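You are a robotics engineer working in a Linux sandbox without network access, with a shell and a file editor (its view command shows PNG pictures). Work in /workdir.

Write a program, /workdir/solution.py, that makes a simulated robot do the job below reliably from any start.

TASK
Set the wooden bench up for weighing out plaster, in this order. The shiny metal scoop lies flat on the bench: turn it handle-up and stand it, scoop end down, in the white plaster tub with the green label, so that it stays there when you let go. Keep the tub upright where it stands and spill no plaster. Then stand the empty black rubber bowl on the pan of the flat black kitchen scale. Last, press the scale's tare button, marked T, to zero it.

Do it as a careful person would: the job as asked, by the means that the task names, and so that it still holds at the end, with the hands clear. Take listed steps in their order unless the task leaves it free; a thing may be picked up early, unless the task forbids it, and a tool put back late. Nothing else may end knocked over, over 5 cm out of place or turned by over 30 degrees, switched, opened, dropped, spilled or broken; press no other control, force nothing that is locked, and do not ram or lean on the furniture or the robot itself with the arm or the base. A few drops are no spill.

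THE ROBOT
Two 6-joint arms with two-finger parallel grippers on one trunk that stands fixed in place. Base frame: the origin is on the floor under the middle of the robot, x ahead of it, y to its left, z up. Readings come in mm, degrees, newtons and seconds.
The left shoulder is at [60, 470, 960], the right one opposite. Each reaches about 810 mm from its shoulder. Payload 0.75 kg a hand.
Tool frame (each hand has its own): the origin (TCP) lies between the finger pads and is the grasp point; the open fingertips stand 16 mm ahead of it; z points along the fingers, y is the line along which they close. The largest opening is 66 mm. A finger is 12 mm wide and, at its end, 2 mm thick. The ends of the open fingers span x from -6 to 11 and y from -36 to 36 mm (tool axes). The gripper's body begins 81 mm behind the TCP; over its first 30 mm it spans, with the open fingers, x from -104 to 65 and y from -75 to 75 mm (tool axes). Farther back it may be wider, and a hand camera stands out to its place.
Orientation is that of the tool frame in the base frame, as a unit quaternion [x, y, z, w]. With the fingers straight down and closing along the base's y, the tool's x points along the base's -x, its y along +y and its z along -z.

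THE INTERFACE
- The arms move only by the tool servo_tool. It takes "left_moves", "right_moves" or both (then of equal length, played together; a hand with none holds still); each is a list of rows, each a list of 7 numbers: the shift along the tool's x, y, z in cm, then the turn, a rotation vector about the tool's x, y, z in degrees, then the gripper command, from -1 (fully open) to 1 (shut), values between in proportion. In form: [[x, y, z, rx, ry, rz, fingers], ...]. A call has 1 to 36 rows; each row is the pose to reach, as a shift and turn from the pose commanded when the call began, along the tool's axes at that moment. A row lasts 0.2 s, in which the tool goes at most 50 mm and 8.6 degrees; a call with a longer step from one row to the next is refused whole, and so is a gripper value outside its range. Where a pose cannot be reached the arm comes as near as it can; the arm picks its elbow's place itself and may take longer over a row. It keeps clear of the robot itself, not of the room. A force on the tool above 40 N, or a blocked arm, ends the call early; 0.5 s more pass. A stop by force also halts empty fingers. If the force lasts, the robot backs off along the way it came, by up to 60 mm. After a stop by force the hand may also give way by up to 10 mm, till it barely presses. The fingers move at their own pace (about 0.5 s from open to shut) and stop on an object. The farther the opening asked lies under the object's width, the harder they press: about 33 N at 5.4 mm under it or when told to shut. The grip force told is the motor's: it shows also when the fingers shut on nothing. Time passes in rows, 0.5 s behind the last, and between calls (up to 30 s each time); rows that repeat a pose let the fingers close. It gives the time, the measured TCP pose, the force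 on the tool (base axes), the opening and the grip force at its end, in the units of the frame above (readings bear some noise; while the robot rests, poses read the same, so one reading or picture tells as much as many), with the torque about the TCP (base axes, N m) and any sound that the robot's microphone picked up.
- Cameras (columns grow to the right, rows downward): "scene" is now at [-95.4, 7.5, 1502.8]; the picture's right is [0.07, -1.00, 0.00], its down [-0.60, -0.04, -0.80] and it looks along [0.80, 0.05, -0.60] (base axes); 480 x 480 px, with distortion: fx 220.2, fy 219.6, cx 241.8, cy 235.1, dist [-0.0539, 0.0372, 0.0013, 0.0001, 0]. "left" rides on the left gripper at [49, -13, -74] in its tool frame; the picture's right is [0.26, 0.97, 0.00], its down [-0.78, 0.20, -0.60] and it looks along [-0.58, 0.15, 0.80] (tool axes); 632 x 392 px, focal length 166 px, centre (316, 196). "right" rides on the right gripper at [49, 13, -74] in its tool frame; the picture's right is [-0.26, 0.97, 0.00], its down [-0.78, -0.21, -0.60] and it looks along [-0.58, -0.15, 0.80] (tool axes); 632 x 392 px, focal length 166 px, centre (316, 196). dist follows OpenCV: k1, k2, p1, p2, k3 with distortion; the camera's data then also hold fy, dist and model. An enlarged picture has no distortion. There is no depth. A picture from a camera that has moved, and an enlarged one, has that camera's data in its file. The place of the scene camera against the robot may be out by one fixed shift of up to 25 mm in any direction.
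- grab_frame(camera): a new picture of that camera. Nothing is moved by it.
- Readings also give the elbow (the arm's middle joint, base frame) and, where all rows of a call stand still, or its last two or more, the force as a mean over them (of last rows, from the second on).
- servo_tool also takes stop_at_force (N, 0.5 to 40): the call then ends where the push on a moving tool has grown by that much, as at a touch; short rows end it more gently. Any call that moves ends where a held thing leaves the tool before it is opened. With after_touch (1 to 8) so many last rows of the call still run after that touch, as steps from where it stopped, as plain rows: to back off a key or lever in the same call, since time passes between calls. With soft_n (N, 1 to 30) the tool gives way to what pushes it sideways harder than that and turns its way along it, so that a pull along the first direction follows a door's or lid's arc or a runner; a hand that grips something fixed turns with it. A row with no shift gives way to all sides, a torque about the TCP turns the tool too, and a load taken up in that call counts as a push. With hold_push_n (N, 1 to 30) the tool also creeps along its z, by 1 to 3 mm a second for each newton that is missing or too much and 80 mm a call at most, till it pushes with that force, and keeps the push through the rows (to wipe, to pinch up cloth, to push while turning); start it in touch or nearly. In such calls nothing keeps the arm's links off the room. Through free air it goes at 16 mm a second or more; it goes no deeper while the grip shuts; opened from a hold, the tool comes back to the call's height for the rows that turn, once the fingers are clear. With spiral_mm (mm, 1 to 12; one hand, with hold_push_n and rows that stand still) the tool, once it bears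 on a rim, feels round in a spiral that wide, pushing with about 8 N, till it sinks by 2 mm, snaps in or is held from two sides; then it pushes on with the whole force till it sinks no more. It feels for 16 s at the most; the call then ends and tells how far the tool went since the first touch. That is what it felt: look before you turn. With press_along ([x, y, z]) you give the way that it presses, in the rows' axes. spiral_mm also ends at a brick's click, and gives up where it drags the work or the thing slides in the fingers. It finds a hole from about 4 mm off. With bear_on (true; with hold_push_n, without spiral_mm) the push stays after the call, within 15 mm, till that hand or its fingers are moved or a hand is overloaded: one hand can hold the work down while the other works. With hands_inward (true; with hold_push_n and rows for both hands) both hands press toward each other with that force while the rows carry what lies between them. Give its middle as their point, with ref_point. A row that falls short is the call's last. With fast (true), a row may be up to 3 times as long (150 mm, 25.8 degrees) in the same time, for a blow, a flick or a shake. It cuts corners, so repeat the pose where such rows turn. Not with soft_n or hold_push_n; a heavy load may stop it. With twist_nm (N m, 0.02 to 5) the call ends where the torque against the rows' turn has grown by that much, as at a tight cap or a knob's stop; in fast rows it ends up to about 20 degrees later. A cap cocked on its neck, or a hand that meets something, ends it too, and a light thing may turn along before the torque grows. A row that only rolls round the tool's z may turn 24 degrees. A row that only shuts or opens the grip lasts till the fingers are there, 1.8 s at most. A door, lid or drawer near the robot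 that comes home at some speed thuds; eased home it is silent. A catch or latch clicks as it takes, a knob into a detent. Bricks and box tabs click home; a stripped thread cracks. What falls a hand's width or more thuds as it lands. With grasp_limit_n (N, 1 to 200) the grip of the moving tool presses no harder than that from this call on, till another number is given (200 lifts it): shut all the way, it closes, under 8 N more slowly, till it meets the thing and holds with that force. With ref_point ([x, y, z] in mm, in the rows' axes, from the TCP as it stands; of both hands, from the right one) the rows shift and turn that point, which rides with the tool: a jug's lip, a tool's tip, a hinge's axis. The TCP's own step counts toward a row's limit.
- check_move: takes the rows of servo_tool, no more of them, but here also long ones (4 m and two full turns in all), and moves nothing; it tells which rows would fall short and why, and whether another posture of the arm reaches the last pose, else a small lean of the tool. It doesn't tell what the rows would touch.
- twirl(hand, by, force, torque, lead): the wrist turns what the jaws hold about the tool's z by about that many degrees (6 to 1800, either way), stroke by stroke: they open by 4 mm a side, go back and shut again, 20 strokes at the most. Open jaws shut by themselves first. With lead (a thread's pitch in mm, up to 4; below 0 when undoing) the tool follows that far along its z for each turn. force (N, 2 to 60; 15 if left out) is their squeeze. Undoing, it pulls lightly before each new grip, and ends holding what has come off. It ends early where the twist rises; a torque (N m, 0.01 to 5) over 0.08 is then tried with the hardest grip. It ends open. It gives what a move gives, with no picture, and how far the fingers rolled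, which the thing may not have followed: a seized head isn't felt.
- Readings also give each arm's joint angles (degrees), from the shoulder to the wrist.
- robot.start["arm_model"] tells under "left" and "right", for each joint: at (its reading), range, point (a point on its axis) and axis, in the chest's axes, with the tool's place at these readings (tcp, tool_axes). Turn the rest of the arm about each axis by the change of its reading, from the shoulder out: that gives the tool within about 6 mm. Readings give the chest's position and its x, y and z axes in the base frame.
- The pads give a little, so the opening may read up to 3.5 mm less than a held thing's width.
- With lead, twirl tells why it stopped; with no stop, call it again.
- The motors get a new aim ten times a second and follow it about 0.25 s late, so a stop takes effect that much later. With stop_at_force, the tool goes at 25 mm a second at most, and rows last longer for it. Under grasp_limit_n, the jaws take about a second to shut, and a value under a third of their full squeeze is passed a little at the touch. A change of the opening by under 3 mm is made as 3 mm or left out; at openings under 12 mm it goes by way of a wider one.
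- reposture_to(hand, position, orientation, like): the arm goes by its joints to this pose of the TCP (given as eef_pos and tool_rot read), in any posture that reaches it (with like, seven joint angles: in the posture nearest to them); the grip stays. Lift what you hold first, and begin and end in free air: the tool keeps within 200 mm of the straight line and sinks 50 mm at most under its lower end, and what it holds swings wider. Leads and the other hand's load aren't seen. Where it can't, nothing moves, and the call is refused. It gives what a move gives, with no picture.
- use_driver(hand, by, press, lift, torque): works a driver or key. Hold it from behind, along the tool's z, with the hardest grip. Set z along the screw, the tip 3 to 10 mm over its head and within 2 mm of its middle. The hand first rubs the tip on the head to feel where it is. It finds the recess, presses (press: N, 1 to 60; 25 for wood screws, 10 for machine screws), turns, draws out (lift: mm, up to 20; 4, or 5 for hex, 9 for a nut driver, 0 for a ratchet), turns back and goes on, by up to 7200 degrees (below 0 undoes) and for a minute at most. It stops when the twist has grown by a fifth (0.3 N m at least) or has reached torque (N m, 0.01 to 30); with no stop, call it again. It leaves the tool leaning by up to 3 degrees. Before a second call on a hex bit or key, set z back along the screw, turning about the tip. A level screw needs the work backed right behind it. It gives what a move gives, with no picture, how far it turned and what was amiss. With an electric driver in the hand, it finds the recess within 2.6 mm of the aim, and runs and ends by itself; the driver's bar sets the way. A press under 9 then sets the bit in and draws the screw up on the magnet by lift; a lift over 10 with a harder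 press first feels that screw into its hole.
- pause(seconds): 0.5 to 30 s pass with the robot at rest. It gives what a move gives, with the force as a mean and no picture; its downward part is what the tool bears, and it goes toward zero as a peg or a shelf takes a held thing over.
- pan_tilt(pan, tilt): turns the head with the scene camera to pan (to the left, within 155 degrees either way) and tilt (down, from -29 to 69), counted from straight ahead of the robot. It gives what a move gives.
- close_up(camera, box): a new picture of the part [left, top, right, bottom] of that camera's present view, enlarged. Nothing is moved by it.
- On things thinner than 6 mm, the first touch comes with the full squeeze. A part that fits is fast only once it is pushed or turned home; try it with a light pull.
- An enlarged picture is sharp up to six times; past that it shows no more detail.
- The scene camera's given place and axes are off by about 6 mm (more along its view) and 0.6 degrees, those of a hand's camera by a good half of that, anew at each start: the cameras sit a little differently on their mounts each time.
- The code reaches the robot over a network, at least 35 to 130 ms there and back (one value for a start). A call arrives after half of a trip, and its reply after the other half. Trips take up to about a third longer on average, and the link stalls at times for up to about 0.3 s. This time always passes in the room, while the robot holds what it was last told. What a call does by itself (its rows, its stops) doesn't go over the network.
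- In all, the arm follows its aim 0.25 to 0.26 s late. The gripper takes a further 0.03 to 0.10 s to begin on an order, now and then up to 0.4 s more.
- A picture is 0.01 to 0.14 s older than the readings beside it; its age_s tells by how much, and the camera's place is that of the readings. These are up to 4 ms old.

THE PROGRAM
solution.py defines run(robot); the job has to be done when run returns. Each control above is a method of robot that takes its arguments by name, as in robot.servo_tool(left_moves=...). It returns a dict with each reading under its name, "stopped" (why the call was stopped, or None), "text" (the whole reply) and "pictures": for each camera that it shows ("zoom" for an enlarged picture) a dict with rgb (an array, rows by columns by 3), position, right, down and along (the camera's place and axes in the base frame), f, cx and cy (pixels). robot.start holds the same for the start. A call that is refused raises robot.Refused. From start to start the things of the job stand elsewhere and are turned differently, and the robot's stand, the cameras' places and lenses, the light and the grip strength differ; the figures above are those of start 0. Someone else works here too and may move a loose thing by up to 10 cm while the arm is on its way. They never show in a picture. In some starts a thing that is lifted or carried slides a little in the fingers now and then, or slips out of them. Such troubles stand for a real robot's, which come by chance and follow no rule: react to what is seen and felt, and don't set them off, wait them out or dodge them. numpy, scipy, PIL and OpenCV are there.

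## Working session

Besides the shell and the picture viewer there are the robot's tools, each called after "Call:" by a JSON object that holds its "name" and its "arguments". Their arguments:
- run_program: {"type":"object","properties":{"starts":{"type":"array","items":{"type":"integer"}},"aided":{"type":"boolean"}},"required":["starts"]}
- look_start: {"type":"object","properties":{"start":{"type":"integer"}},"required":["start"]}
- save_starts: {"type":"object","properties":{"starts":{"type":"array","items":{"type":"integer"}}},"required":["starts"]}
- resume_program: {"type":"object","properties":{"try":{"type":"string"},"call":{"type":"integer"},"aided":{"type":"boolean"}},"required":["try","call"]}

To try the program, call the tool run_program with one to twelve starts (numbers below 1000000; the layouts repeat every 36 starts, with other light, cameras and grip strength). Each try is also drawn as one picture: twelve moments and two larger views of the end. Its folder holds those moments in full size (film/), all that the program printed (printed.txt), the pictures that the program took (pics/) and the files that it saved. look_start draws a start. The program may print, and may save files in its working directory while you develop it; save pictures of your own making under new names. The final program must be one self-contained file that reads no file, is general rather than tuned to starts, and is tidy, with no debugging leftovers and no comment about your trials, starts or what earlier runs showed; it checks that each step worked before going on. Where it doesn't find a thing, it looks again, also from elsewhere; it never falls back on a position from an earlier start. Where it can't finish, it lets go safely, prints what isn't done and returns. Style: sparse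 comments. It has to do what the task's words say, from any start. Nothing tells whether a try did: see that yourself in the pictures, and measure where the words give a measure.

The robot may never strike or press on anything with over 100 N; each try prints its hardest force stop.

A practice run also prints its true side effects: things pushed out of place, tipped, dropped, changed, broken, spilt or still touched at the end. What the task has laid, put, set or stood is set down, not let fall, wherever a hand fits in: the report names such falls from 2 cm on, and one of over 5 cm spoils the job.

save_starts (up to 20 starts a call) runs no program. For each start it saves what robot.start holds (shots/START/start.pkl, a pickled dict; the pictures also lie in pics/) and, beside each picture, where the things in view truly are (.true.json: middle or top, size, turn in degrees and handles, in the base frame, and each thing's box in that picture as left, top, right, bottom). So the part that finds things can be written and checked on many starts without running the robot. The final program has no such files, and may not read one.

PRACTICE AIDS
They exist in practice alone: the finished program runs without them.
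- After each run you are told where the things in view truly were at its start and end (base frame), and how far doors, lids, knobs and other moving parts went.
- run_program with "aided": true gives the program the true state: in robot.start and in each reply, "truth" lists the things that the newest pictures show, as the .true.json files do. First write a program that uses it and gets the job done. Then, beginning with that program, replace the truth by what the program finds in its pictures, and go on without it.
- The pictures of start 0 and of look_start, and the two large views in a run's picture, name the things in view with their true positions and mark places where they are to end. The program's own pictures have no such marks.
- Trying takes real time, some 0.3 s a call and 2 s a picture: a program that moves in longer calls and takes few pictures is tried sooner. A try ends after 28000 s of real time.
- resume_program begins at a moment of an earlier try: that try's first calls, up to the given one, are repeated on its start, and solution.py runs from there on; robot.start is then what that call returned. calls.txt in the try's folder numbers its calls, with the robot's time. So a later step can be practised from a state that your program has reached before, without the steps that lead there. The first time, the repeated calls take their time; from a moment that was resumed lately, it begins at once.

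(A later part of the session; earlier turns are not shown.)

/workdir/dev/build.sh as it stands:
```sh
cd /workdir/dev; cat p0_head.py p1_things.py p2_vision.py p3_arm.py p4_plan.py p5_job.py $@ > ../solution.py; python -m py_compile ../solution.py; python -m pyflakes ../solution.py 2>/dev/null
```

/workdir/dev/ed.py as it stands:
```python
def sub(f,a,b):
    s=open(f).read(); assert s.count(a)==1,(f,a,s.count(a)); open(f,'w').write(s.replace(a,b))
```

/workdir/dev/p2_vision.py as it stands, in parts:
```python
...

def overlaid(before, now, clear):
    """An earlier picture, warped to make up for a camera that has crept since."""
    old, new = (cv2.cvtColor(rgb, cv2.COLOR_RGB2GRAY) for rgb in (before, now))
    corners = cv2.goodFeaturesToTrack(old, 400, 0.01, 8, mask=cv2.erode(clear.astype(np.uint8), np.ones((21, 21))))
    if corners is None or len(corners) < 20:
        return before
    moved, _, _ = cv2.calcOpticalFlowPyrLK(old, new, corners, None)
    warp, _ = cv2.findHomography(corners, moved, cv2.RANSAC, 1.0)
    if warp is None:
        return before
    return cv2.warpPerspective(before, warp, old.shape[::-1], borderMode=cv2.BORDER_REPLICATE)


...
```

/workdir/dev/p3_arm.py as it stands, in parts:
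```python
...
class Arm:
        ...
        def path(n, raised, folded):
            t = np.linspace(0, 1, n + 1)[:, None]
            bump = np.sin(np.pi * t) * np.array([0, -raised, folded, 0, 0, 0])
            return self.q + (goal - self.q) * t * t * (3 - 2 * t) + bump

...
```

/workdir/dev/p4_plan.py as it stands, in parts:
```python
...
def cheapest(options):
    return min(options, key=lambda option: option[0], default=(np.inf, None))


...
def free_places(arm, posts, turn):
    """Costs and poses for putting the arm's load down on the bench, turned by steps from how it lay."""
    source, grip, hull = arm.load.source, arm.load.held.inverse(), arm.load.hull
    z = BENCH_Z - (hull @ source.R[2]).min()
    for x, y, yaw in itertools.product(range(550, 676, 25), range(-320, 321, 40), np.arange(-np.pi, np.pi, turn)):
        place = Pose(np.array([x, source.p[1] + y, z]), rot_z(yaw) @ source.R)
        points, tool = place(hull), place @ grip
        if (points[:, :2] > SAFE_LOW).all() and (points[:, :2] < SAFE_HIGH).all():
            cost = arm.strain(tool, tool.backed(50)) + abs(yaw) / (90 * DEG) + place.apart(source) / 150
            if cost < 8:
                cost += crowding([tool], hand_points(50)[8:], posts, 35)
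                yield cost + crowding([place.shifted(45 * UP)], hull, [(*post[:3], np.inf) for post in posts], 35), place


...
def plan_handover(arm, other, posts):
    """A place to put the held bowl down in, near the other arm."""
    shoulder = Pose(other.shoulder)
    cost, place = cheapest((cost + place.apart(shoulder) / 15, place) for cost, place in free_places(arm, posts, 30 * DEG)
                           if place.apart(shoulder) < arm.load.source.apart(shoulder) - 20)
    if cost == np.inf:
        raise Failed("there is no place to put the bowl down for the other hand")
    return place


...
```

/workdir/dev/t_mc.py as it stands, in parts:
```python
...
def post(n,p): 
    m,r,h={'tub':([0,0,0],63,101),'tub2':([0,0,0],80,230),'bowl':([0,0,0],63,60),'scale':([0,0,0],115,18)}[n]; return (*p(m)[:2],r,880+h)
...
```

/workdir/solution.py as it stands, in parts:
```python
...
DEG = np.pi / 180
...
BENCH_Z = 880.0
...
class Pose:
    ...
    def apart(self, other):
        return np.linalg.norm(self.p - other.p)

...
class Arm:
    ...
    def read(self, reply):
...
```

```bash
cd /workdir/dev; python - <<'E'
from ed import sub
sub('p4_plan.py','''    z = BENCH_Z - (hull @ source.R[2]).min()
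''','''    z, shafts = BENCH_Z - (hull @ source.R[2]).min(), [(*post[:3], np.inf) for post in posts]
''')
sub('p4_plan.py','''[(*post[:3], np.inf) for post in posts], 35), place''','''shafts, 35), place''')
sub('p4_plan.py','''    shoulder = Pose(other.shoulder)
    cost, place = cheapest((cost + place.apart(shoulder) / 15, place) for cost, place in free_places(arm, posts, 30 * DEG)
''','''    shoulder, places = Pose(other.shoulder), free_places(arm, posts, 30 * DEG)
    cost, place = cheapest((cost + place.apart(shoulder) / 15, place) for cost, place in places
''')
sub('p2_vision.py','''def overlaid(before, now, clear):''','''def overlaid(before, now, clear):''')
E
sh build.sh; awk 'length>120' ../solution.py; wc ../solution.py; python - <<'E'
import ast,re
s=open('/workdir/solution.py').read(); t=ast.parse(s)
names=set()
for n in ast.walk(t):
    if isinstance(n,(ast.FunctionDef,ast.ClassDef)): names.add(n.name)
    if isinstance(n,ast.Name) and isinstance(n.ctx,ast.Store): names.add(n.id)
    if isinstance(n,ast.Attribute) and isinstance(n.ctx,ast.Store): names.add(n.attr)
print([n for n in names if len(re.findall(r'\b'+n+r'\b',s))<2])
print(re.findall(r'open\(|pickle|truth|import \w+',s))
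E
grep -n -B2 -A1 "^# ----" ../solution.py | head -40; grep -n "#" ../solution.py
```

```text
 1254  6928 57928 ../solution.py
['__matmul__', '__call__']
['import itertools', 'import dataclass', 'import cv2', 'import numpy', 'import find_peaks', 'import Rotation']
90-
91-
92:# ---------------------------------------------------------------- the things
93-
--
177-
178-
179:# ---------------------------------------------------------------- vision
180-
--
347-    return len(strokes) == 4 and 24 < np.ptp(strokes) < 32
348-
349:# ---------------------------------------------------------------- arms
350-
--
601-
602-
603:# ---------------------------------------------------------------- planning
604-
--
823-
824-
825:# ---------------------------------------------------------------- the job
826-
10:# Lengths are in mm, angles in radians.
14:# The part of the bench top that the arms can work on, and the part of that which is safe to put things down on.
92:# ---------------------------------------------------------------- the things
130:# The scoop's origin is on its handle's axis; x runs to the handle's end, z to the open side.
133:OPEN_SIDE_UP, OPEN_SIDE_DOWN = 25.0, 14.0  # the handle's height over the bench
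143:# The scoop's outer walls mirror the bench, so with its open side up only the rim shows well.
179:# ---------------------------------------------------------------- vision
349:# ---------------------------------------------------------------- arms
352:LONGEST = 598.0  # from the shoulder to the wrist
356:# Friction and weight leave each joint this far off its command as it falls or rises (at 500 mm of reach).
555:            # Friction alone can pass for a force on a stretched arm, so one stop is not yet a touch.
603:# ---------------------------------------------------------------- planning
673:        # The neck holds best; a hand that leans over the scoop end needs more room.
825:# ---------------------------------------------------------------- the job
832:        self.seen, self.lies = {}, {}  # in the scene camera's own reckoning
833:        self.errors = {}  # where a hand's camera has shown how far that is out
834:        self.missed = None  # where a hand's camera has just looked in vain
999:        self.settings = []  # how far from the pan, as the scene camera has it, the bowl was aimed each time
1115:            # The tip shows faintly at times, but a hanging scoop cannot rise in the grip.
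1153:            facing, sure = 0.0, 0.45  # it may yet have slipped into the tub
```

```bash
cd /workdir/dev; echo >> p2_vision.py; sh build.sh; sed -n 345,352p ../solution.py; tail -5 ../solution.py; md5sum ../solution.py; cp ../solution.py /workdir/dev/final_v1.py
```

```text
    peaks, sizes = find_peaks(dark, prominence=0.01)
    strokes = right[0, peaks[sizes["prominences"] > 0.15 * sizes["prominences"].max(initial=0)]]
    return len(strokes) == 4 and 24 < np.ptp(strokes) < 32


# ---------------------------------------------------------------- arms

UPPER_ARM, FOREARM, HAND = 305.9, 300.0, 200.0
        print(f"Not done: {'; '.join(self.STEPS[self.done:])}.")


def run(robot):
    Job(robot).run()
6f03375fd4b09343ed4e44ed5ff41e7c  ../solution.py
```

Call:
{"name": "run_program", "arguments": {"starts": [367,371,375,379,380,381,391,392,382,383,386,374]}}

```text
start 367: the program ran to its end; ended at 200 s after 108 calls; force stops 0; side effects: none; picture: runs/035_start367/film.png
truly, at the start (base frame, mm): flour scoop middle [598.0, 343.0, 901.0], turned 166.0 degrees; plaster tub middle [530.0, 177.0, 930.0], turned 90.0 degrees; rubber bowl middle [595.0, 17.0, 910.0], turned -71.0 degrees; kitchen scale pan top [578.0, -180.0, 898.0], turned -90.0 degrees; kitchen scale middle [560.0, -180.0, 889.0], turned -90.0 degrees
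truly, at the end (base frame, mm): flour scoop middle [511.0, 199.0, 982.0], turned 109.0 degrees; plaster tub middle [530.0, 177.0, 930.0], turned 90.0 degrees; rubber bowl middle [586.0, -176.0, 928.0], turned -108.0 degrees; kitchen scale tare button middle [474.0, -235.0, 899.0], slid to -0.0 (shut 0.0, open 2.0)
truly, parts that move: kitchen scale tare button slides from 0 (shut) to 2 (open) mm: -0 at the start, -0 to 2 on the way, -0 at the end; cordless driver chuck turns from 0 (shut) to 360 (open) degrees: -0 at the start, -0 to -0 on the way, -0 at the end; cordless driver trigger slides from 0 (shut) to 8 (open) mm: -0 at the start, -0 to -0 on the way, -0 at the end; laser measure key slides from 0 (shut) to 4 (open) mm: -0 at the start, -0 to -0 on the way, -0 at the end
Done.

start 371: the program ran to its end; ended at 278 s after 157 calls; force stops 0; side effects: none; picture: runs/035_start371/film.png
truly, at the start (base frame, mm): flour scoop middle [586.0, 259.0, 901.0], turned 52.0 degrees; plaster tub middle [675.0, 65.0, 930.0], turned 103.0 degrees; rubber bowl middle [712.0, -102.0, 910.0], turned 26.0 degrees; kitchen scale pan top [628.0, -280.0, 898.0], turned -90.0 degrees
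truly, at the end (base frame, mm): flour scoop middle [649.0, 83.0, 985.0], turned 147.0 degrees; plaster tub middle [674.0, 66.0, 930.0], turned 103.0 degrees; rubber bowl middle [622.0, -281.0, 928.0], turned -26.0 degrees; kitchen scale tare button middle [524.0, -335.0, 899.0], slid to -0.0 (shut 0.0, open 2.0)
truly, parts that move: kitchen scale tare button slides from 0 (shut) to 2 (open) mm: -0 at the start, -0 to 2 on the way, -0 at the end; laser measure key slides from 0 (shut) to 4 (open) mm: -0 at the start, -0 to -0 on the way, -0 at the end; cordless driver chuck turns from 0 (shut) to 360 (open) degrees: -0 at the start, -0 to -0 on the way, -0 at the end; cordless driver trigger slides from 0 (shut) to 8 (open) mm: -0 at the start, -0 to -0 on the way, -0 at the end; cordless driver direction switch turns from 0 (shut) to 90 (open) degrees: 0 at the start, 0 to 0 on the way, 0 at the end; fourth hinge screw slides from 0 (shut) to 10 (open) mm: 0 at the start, 0 to 0 on the way, 0 at the end; third hinge screw slides from 0 (shut) to 10 (open) mm: 0 at the start, 0 to 0 on the way, 0 at the end
Trouble: the scoop has turned in the fingers.
Done.

start 375: the program ran to its end; ended at 282 s after 154 calls; force stops 0; side effects: none; picture: runs/035_start375/film.png
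truly, at the start (base frame, mm): flour scoop middle [680.0, 342.0, 901.0], turned 11.0 degrees; plaster tub middle [690.0, 181.0, 930.0], turned -9.0 degrees; rubber bowl middle [625.0, 16.0, 910.0], turned 159.0 degrees; kitchen scale pan top [578.0, -180.0, 898.0], turned -90.0 degrees; kitchen scale middle [560.0, -180.0, 889.0], turned -90.0 degrees
truly, at the end (base frame, mm): flour scoop middle [668.0, 202.0, 982.0], turned 132.0 degrees; plaster tub middle [690.0, 181.0, 930.0], turned -9.0 degrees; rubber bowl middle [579.0, -178.0, 928.0], turned 115.0 degrees; kitchen scale tare button middle [474.0, -235.0, 899.0], slid to -0.0 (shut 0.0, open 2.0)
truly, parts that move: kitchen scale tare button slides from 0 (shut) to 2 (open) mm: -0 at the start, -0 to 1.4 on the way, -0 at the end; cordless driver chuck turns from 0 (shut) to 360 (open) degrees: -0 at the start, -0 to -0 on the way, -0 at the end; cordless driver trigger slides from 0 (shut) to 8 (open) mm: -0 at the start, -0 to -0 on the way, -0 at the end; fourth hinge screw slides from 0 (shut) to 10 (open) mm: 0 at the start, 0 to 0 on the way, 0 at the end; third hinge screw slides from 0 (shut) to 10 (open) mm: 0 at the start, 0 to 0 on the way, 0 at the end; second hinge screw slides from 0 (shut) to 10 (open) mm: 0 at the start, 0 to 0 on the way, 0 at the end; third rail dowel slides from 0 (shut) to 14 (open) mm: 0 at the start, 0 to 0 on the way, 0 at the end; second rail dowel slides from 0 (shut) to 14 (open) mm: 0 at the start, 0 to 0 on the way, 0 at the end
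Trouble: the scoop has moved.
Done.

start 379: the program ran to its end; ended at 355 s after 193 calls; force stops 0; side effects: none; picture: runs/035_start379/film.png
truly, at the start (base frame, mm): flour scoop middle [654.0, 406.0, 901.0], turned 25.0 degrees; plaster tub middle [612.0, 238.0, 930.0], turned 84.0 degrees; rubber bowl middle [630.0, 34.0, 910.0], turned -115.0 degrees; kitchen scale pan top [628.0, -180.0, 898.0], turned -90.0 degrees
truly, at the end (base frame, mm): flour scoop middle [584.0, 252.0, 987.0], turned 153.0 degrees; plaster tub middle [612.0, 239.0, 930.0], turned 84.0 degrees; rubber bowl middle [630.0, -195.0, 928.0], turned 176.0 degrees; kitchen scale tare button middle [524.0, -235.0, 899.0], slid to -0.0 (shut 0.0, open 2.0)
truly, parts that move: kitchen scale tare button slides from 0 (shut) to 2 (open) mm: -0 at the start, -0 to 2 on the way, -0 at the end; cordless driver chuck turns from 0 (shut) to 360 (open) degrees: -0 at the start, -0 to -0 on the way, -0 at the end; cordless driver trigger slides from 0 (shut) to 8 (open) mm: -0 at the start, -0 to -0 on the way, -0 at the end; cordless driver direction switch turns from 0 (shut) to 90 (open) degrees: 0 at the start, 0 to 0 on the way, 0 at the end; fourth hinge screw slides from 0 (shut) to 10 (open) mm: 0 at the start, 0 to 0 on the way, 0 at the end; third hinge screw slides from 0 (shut) to 10 (open) mm: 0 at the start, 0 to 0 on the way, 0 at the end; second hinge screw slides from 0 (shut) to 10 (open) mm: 0 at the start, 0 to 0 on the way, 0 at the end; first hinge screw slides from 0 (shut) to 10 (open) mm: 0 at the start, 0 to 0 on the way, 0 at the end
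Trouble: the scoop has moved.
Trouble: the left hand has lost its hold.
Done.

start 380: the program ran to its end; ended at 300 s after 161 calls; force stops 0; side effects: none; picture: runs/035_start380/film.png
truly, at the start (base frame, mm): flour scoop middle [548.0, 220.0, 901.0], turned 89.0 degrees; plaster tub middle [710.0, 185.0, 930.0], turned -53.0 degrees; rubber bowl middle [599.0, 16.0, 910.0], turned -77.0 degrees; kitchen scale pan top [628.0, -180.0, 898.0], turned -90.0 degrees; kitchen scale middle [610.0, -180.0, 889.0], turned -90.0 degrees
truly, at the end (base frame, mm): flour scoop middle [686.0, 203.0, 981.0], turned 143.0 degrees; plaster tub middle [709.0, 186.0, 930.0], turned -53.0 degrees; rubber bowl middle [625.0, -175.0, 928.0], turned -118.0 degrees; kitchen scale tare button middle [524.0, -235.0, 899.0], slid to -0.0 (shut 0.0, open 2.0)
truly, parts that move: kitchen scale tare button slides from 0 (shut) to 2 (open) mm: -0 at the start, -0 to 2 on the way, -0 at the end; cordless driver chuck turns from 0 (shut) to 360 (open) degrees: -0 at the start, -0 to -0 on the way, -0 at the end; cordless driver trigger slides from 0 (shut) to 8 (open) mm: -0 at the start, -0 to -0 on the way, -0 at the end; cordless driver direction switch turns from 0 (shut) to 90 (open) degrees: 0 at the start, 0 to 0 on the way, 0 at the end; laser measure key slides from 0 (shut) to 4 (open) mm: -0 at the start, -0 to -0 on the way, -0 at the end
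Trouble: the scoop has turned in the fingers.
Done.

start 381: the program ran to its end; ended at 197 s after 120 calls; force stops 0; side effects: none; picture: runs/035_start381/film.png
truly, at the start (base frame, mm): flour scoop middle [531.0, 319.0, 901.0], turned 81.0 degrees; plaster tub middle [622.0, 106.0, 930.0], turned 20.0 degrees; rubber bowl middle [679.0, -93.0, 910.0], turned 11.0 degrees; kitchen scale pan top [634.0, -280.0, 898.0], turned -90.0 degrees; kitchen scale middle [616.0, -280.0, 889.0], turned -90.0 degrees
truly, at the end (base frame, mm): flour scoop middle [601.0, 127.0, 983.0], turned 139.0 degrees; plaster tub middle [622.0, 107.0, 930.0], turned 19.0 degrees; rubber bowl middle [637.0, -270.0, 928.0], turned -34.0 degrees; kitchen scale pan top [634.0, -280.0, 898.0], turned -90.0 degrees; kitchen scale tare button middle [530.0, -335.0, 899.0], slid to -0.0 (shut 0.0, open 2.0)
truly, parts that move: kitchen scale tare button slides from 0 (shut) to 2 (open) mm: -0 at the start, -0 to 2 on the way, -0 at the end; cordless driver chuck turns from 0 (shut) to 360 (open) degrees: -0 at the start, -0 to -0 on the way, -0 at the end; cordless driver trigger slides from 0 (shut) to 8 (open) mm: -0 at the start, -0 to -0 on the way, -0 at the end; cordless driver direction switch turns from 0 (shut) to 90 (open) degrees: 0 at the start, 0 to 0 on the way, 0 at the end; laser measure key slides from 0 (shut) to 4 (open) mm: -0 at the start, -0 to -0 on the way, -0 at the end
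Done.

start 391: the program ran to its end; ended at 262 s after 150 calls; force stops 0; side effects: none; picture: runs/035_start391/film.png
truly, at the start (base frame, mm): flour scoop middle [654.0, 398.0, 901.0], turned -78.0 degrees; plaster tub middle [731.0, 159.0, 930.0], turned 0.0 degrees; rubber bowl middle [652.0, -46.0, 910.0], turned -9.0 degrees; kitchen scale pan top [628.0, -230.0, 898.0], turned -90.0 degrees
truly, at the end (base frame, mm): flour scoop middle [697.0, 169.0, 982.0], turned 168.0 degrees; plaster tub middle [725.0, 161.0, 930.0], turned -6.0 degrees; rubber bowl middle [630.0, -231.0, 928.0], turned -51.0 degrees; kitchen scale pan top [628.0, -230.0, 898.0], turned -90.0 degrees; kitchen scale tare button middle [524.0, -285.0, 899.0], slid to -0.0 (shut 0.0, open 2.0)
truly, parts that move: kitchen scale tare button slides from 0 (shut) to 2 (open) mm: -0 at the start, -0 to 2 on the way, -0 at the end; laser measure key slides from 0 (shut) to 4 (open) mm: -0 at the start, -0 to -0 on the way, -0 at the end; cordless driver chuck turns from 0 (shut) to 360 (open) degrees: -0 at the start, -0 to -0 on the way, -0 at the end; cordless driver trigger slides from 0 (shut) to 8 (open) mm: -0 at the start, -0 to -0 on the way, -0 at the end; fourth hinge screw slides from 0 (shut) to 10 (open) mm: 0 at the start, 0 to 0 on the way, 0 at the end; third hinge screw slides from 0 (shut) to 10 (open) mm: 0 at the start, 0 to 0 on the way, 0 at the end; cordless driver direction switch turns from 0 (shut) to 90 (open) degrees: 0 at the start, 0 to 0 on the way, 0 at the end; second hinge screw slides from 0 (shut) to 10 (open) mm: 0 at the start, 0 to 0 on the way, 0 at the end
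Done.

start 392: the program ran to its end; ended at 270 s after 155 calls; force stops 0; side effects: none; picture: runs/035_start392/film.png
truly, at the start (base frame, mm): flour scoop middle [717.0, 367.0, 901.0], turned 81.0 degrees; plaster tub middle [552.0, 151.0, 930.0], turned 93.0 degrees; rubber bowl middle [665.0, -36.0, 910.0], turned 136.0 degrees; kitchen scale pan top [628.0, -230.0, 898.0], turned -90.0 degrees
truly, at the end (base frame, mm): flour scoop middle [523.0, 156.0, 984.0], turned 159.0 degrees; plaster tub middle [552.0, 151.0, 930.0], turned 93.0 degrees; rubber bowl middle [623.0, -241.0, 928.0], turned 80.0 degrees; kitchen scale tare button middle [524.0, -285.0, 899.0], slid to -0.0 (shut 0.0, open 2.0)
truly, parts that move: kitchen scale tare button slides from 0 (shut) to 2 (open) mm: -0 at the start, -0 to 2 on the way, -0 at the end; cordless driver chuck turns from 0 (shut) to 360 (open) degrees: -0 at the start, -0 to -0 on the way, -0 at the end; cordless driver trigger slides from 0 (shut) to 8 (open) mm: -0 at the start, -0 to -0 on the way, -0 at the end; fourth hinge screw slides from 0 (shut) to 10 (open) mm: 0 at the start, 0 to 0 on the way, 0 at the end; third hinge screw slides from 0 (shut) to 10 (open) mm: 0 at the start, 0 to 0 on the way, 0 at the end; second hinge screw slides from 0 (shut) to 10 (open) mm: 0 at the start, 0 to 0 on the way, 0 at the end; first hinge screw slides from 0 (shut) to 10 (open) mm: 0 at the start, 0 to 0 on the way, 0 at the end; third rail dowel slides from 0 (shut) to 14 (open) mm: 0 at the start, 0 to 0 on the way, 0 at the end
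Done.

start 382: the program ran to its end; ended at 189 s after 113 calls; force stops 0; side effects: none; picture: runs/035_start382/film.png
truly, at the start (base frame, mm): flour scoop middle [661.0, 253.0, 901.0], turned -168.0 degrees; plaster tub middle [525.0, 95.0, 930.0], turned -105.0 degrees; rubber bowl middle [563.0, -74.0, 910.0], turned 147.0 degrees; kitchen scale pan top [578.0, -280.0, 898.0], turned -90.0 degrees; kitchen scale middle [560.0, -280.0, 889.0], turned -90.0 degrees
truly, at the end (base frame, mm): flour scoop middle [515.0, 124.0, 986.0], turned 114.0 degrees; plaster tub middle [525.0, 96.0, 930.0], turned -105.0 degrees; rubber bowl middle [570.0, -281.0, 928.0], turned 170.0 degrees; kitchen scale tare button middle [474.0, -335.0, 899.0], slid to -0.0 (shut 0.0, open 2.0)
truly, parts that move: kitchen scale tare button slides from 0 (shut) to 2 (open) mm: -0 at the start, -0 to 2 on the way, -0 at the end; laser measure key slides from 0 (shut) to 4 (open) mm: -0 at the start, -0 to -0 on the way, -0 at the end; cordless driver chuck turns from 0 (shut) to 360 (open) degrees: -0 at the start, -0 to -0 on the way, -0 at the end; cordless driver trigger slides from 0 (shut) to 8 (open) mm: -0 at the start, -0 to -0 on the way, -0 at the end; cordless driver direction switch turns from 0 (shut) to 90 (open) degrees: 0 at the start, 0 to 0 on the way, 0 at the end
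Done.

start 383: the program ran to its end; ended at 262 s after 144 calls; force stops 0; side effects: none; picture: runs/035_start383/film.png
truly, at the start (base frame, mm): flour scoop middle [657.0, 302.0, 901.0], turned 172.0 degrees; plaster tub middle [532.0, 143.0, 930.0], turned 160.0 degrees; rubber bowl middle [556.0, -20.0, 910.0], turned -2.0 degrees; kitchen scale pan top [578.0, -180.0, 898.0], turned -90.0 degrees; kitchen scale tare button middle [474.0, -235.0, 899.0], slid to -0.0 (shut 0.0, open 2.0); kitchen scale middle [560.0, -180.0, 889.0], turned -90.0 degrees
truly, at the end (base frame, mm): flour scoop middle [514.0, 167.0, 984.0], turned 136.0 degrees; plaster tub middle [532.0, 143.0, 930.0], turned 160.0 degrees; rubber bowl middle [567.0, -181.0, 928.0], turned 14.0 degrees; kitchen scale tare button middle [474.0, -235.0, 899.0], slid to -0.0 (shut 0.0, open 2.0)
truly, parts that move: kitchen scale tare button slides from 0 (shut) to 2 (open) mm: -0 at the start, -0 to 2 on the way, -0 at the end; laser measure key slides from 0 (shut) to 4 (open) mm: -0 at the start, -0 to -0 on the way, -0 at the end; cordless driver chuck turns from 0 (shut) to 360 (open) degrees: -0 at the start, -0 to -0 on the way, -0 at the end; cordless driver trigger slides from 0 (shut) to 8 (open) mm: -0 at the start, -0 to -0 on the way, -0 at the end; cordless driver direction switch turns from 0 (shut) to 90 (open) degrees: 0 at the start, 0 to 0 on the way, 0 at the end
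Trouble: the bowl has moved.
Done.

start 386: the program ran to its end; ended at 264 s after 148 calls; force stops 0; side effects: none; picture: runs/035_start386/film.png
truly, at the start (base frame, mm): flour scoop middle [644.0, 416.0, 901.0], turned 72.0 degrees; plaster tub middle [643.0, 171.0, 930.0], turned 40.0 degrees; rubber bowl middle [566.0, -2.0, 910.0], turned -74.0 degrees; kitchen scale pan top [628.0, -180.0, 898.0], turned -90.0 degrees; kitchen scale tare button middle [524.0, -235.0, 899.0], slid to -0.0 (shut 0.0, open 2.0); kitchen scale middle [610.0, -180.0, 889.0], turned -90.0 degrees
truly, at the end (base frame, mm): flour scoop middle [614.0, 181.0, 984.0], turned 153.0 degrees; plaster tub middle [643.0, 171.0, 930.0], turned 40.0 degrees; rubber bowl middle [627.0, -184.0, 928.0], turned -107.0 degrees; kitchen scale tare button middle [524.0, -235.0, 899.0], slid to -0.0 (shut 0.0, open 2.0)
truly, parts that move: kitchen scale tare button slides from 0 (shut) to 2 (open) mm: -0 at the start, -0 to 2 on the way, -0 at the end; laser measure key slides from 0 (shut) to 4 (open) mm: -0 at the start, -0 to -0 on the way, -0 at the end; cordless driver chuck turns from 0 (shut) to 360 (open) degrees: -0 at the start, -0 to -0 on the way, -0 at the end; cordless driver trigger slides from 0 (shut) to 8 (open) mm: -0 at the start, -0 to -0 on the way, -0 at the end; cordless driver direction switch turns from 0 (shut) to 90 (open) degrees: 0 at the start, 0 to 0 on the way, 0 at the end; third hinge screw slides from 0 (shut) to 10 (open) mm: 0 at the start, 0 to 0 on the way, 0 at the end; fourth hinge screw slides from 0 (shut) to 10 (open) mm: 0 at the start, 0 to 0 on the way, 0 at the end; second hinge screw slides from 0 (shut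) to 10 (open) mm: 0 at the start, 0 to 0 on the way, 0 at the end
Trouble: the left hand has lost its hold.
Trouble: the scoop does not stand in the tub.
Done.

start 374: the program ran to its end; ended at 183 s after 107 calls; force stops 0; side effects: none; picture: runs/035_start374/film.png
truly, at the start (base frame, mm): flour scoop middle [561.0, 365.0, 901.0], turned -123.0 degrees; plaster tub middle [515.0, 93.0, 930.0], turned -76.0 degrees; rubber bowl middle [587.0, -78.0, 910.0], turned -166.0 degrees; kitchen scale pan top [578.0, -280.0, 898.0], turned -90.0 degrees; kitchen scale tare button middle [474.0, -335.0, 899.0], slid to -0.0 (shut 0.0, open 2.0); kitchen scale middle [560.0, -280.0, 889.0], turned -90.0 degrees
truly, at the end (base frame, mm): flour scoop middle [498.0, 119.0, 985.0], turned 114.0 degrees; plaster tub middle [515.0, 93.0, 930.0], turned -76.0 degrees; rubber bowl middle [589.0, -289.0, 928.0], turned -166.0 degrees; kitchen scale tare button middle [474.0, -335.0, 899.0], slid to -0.0 (shut 0.0, open 2.0)
truly, parts that move: kitchen scale tare button slides from 0 (shut) to 2 (open) mm: -0 at the start, -0 to 2 on the way, -0 at the end; cordless driver chuck turns from 0 (shut) to 360 (open) degrees: -0 at the start, -0 to -0 on the way, -0 at the end; cordless driver trigger slides from 0 (shut) to 8 (open) mm: -0 at the start, -0 to -0 on the way, -0 at the end; cordless driver direction switch turns from 0 (shut) to 90 (open) degrees: 0 at the start, 0 to 0 on the way, 0 at the end; laser measure key slides from 0 (shut) to 4 (open) mm: -0 at the start, -0 to -0 on the way, -0 at the end
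Done.
```

```bash
cd /workdir && md5sum solution.py dev/final_v1.py && wc -l solution.py && ls -d runs/035* && ls runs/035_start367 && ls runs/035_start367/pics | tail -8
```

```text
6f03375fd4b09343ed4e44ed5ff41e7c  solution.py
6f03375fd4b09343ed4e44ed5ff41e7c  dev/final_v1.py
1255 solution.py
runs/035_start367
runs/035_start371
runs/035_start374
runs/035_start375
runs/035_start379
runs/035_start380
runs/035_start381
runs/035_start382
runs/035_start383
runs/035_start386
runs/035_start391
runs/035_start392
calls.txt
film
film.png
pics
printed.txt
solution.py
127_zoom.json
127_zoom.png
128_zoom.json
128_zoom.png
129_zoom.json
129_zoom.png
130_zoom.json
130_zoom.png
```

View /workdir/runs/035_start367/film.png

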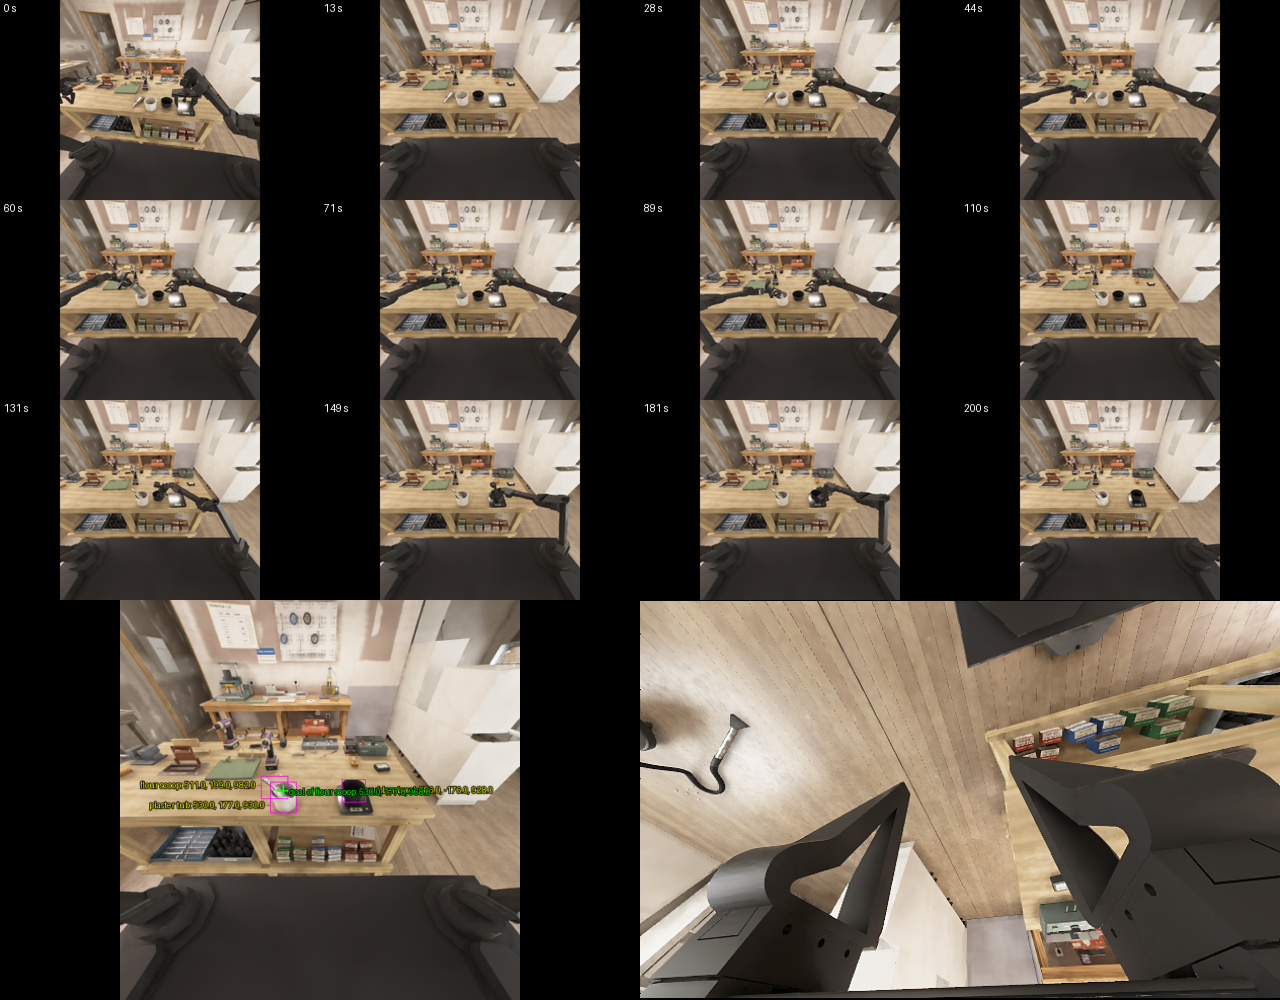

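```bash
cd /workdir && for d in runs/035_start*; do echo == $d; cat $d/printed.txt | tail -12; ls $d/film | tail -3; ls $d/pics | grep png | tail -6 | tr '\n' ' '; echo; done
```

```text
== runs/035_start367
Done.
09_149s.png
10_181s.png
11_200s.png
115_right.png 126_zoom.png 127_zoom.png 128_zoom.png 129_zoom.png 130_zoom.png 
== runs/035_start371
Trouble: the scoop has turned in the fingers.
Done.
09_205s.png
10_242s.png
11_278s.png
170_right.png 181_zoom.png 182_zoom.png 183_zoom.png 184_zoom.png 185_zoom.png 
== runs/035_start374
Done.
09_138s.png
10_168s.png
11_183s.png
115_right.png 125_zoom.png 126_zoom.png 127_zoom.png 128_zoom.png 129_zoom.png 
== runs/035_start375
Trouble: the scoop has moved.
Done.
09_209s.png
10_246s.png
11_282s.png
168_right.png 178_zoom.png 179_zoom.png 180_zoom.png 181_zoom.png 182_zoom.png 
== runs/035_start379
Trouble: the scoop has moved.
Trouble: the left hand has lost its hold.
Done.
09_253s.png
10_314s.png
11_355s.png
211_right.png 221_zoom.png 222_zoom.png 223_zoom.png 224_zoom.png 225_zoom.png 
== runs/035_start380
Trouble: the scoop has turned in the fingers.
Done.
09_219s.png
10_259s.png
11_300s.png
176_right.png 186_zoom.png 187_zoom.png 188_zoom.png 189_zoom.png 190_zoom.png 
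== runs/035_start381
Done.
09_150s.png
10_179s.png
11_197s.png
125_right.png 139_zoom.png 140_zoom.png 141_zoom.png 142_zoom.png 143_zoom.png 
== runs/035_start382
Done.
09_140s.png
10_171s.png
11_189s.png
123_right.png 132_zoom.png 133_zoom.png 134_zoom.png 135_zoom.png 136_zoom.png 
== runs/035_start383
Trouble: the bowl has moved.
Done.
09_200s.png
10_235s.png
11_262s.png
156_right.png 167_zoom.png 168_zoom.png 169_zoom.png 170_zoom.png 172_zoom.png 
== runs/035_start386
Trouble: the left hand has lost its hold.
Trouble: the scoop does not stand in the tub.
Done.
09_197s.png
10_235s.png
11_264s.png
161_right.png 170_zoom.png 171_zoom.png 172_zoom.png 174_zoom.png 175_zoom.png 
== runs/035_start391
Done.
09_197s.png
10_234s.png
11_262s.png
163_right.png 173_zoom.png 174_zoom.png 175_zoom.png 177_zoom.png 178_zoom.png 
== runs/035_start392
Done.
09_202s.png
10_241s.png
11_270s.png
170_right.png 180_zoom.png 181_zoom.png 183_zoom.png 184_zoom.png 185_zoom.png 
```

```bash
cd /workdir && python3 - <<'E'
import glob,os
from PIL import Image, ImageDraw
ds=sorted(glob.glob('runs/035_start*'))
for part,(a,b) in enumerate([(0,6),(6,12)]):
    W=Image.new('RGB',(6*260,6*220))
    for i,d in enumerate(ds[a:b]):
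        fs=sorted(glob.glob(d+'/pics/*.png'))
        z=[f for f in fs if 'zoom' in f][-5:]
        r=[f for f in fs if 'right' in f or 'left' in f][-1:]
        for j,f in enumerate(r+z):
            im=Image.open(f).convert('RGB'); im.thumbnail((258,218))
            W.paste(im,(j*260,i*220))
            ImageDraw.Draw(W).text((j*260+2,i*220+2),d[-3:]+' '+os.path.basename(f),fill=(255,255,0))
    W.save(f'/tmp/end{part}.png')
E
```

```text
(no output)
```

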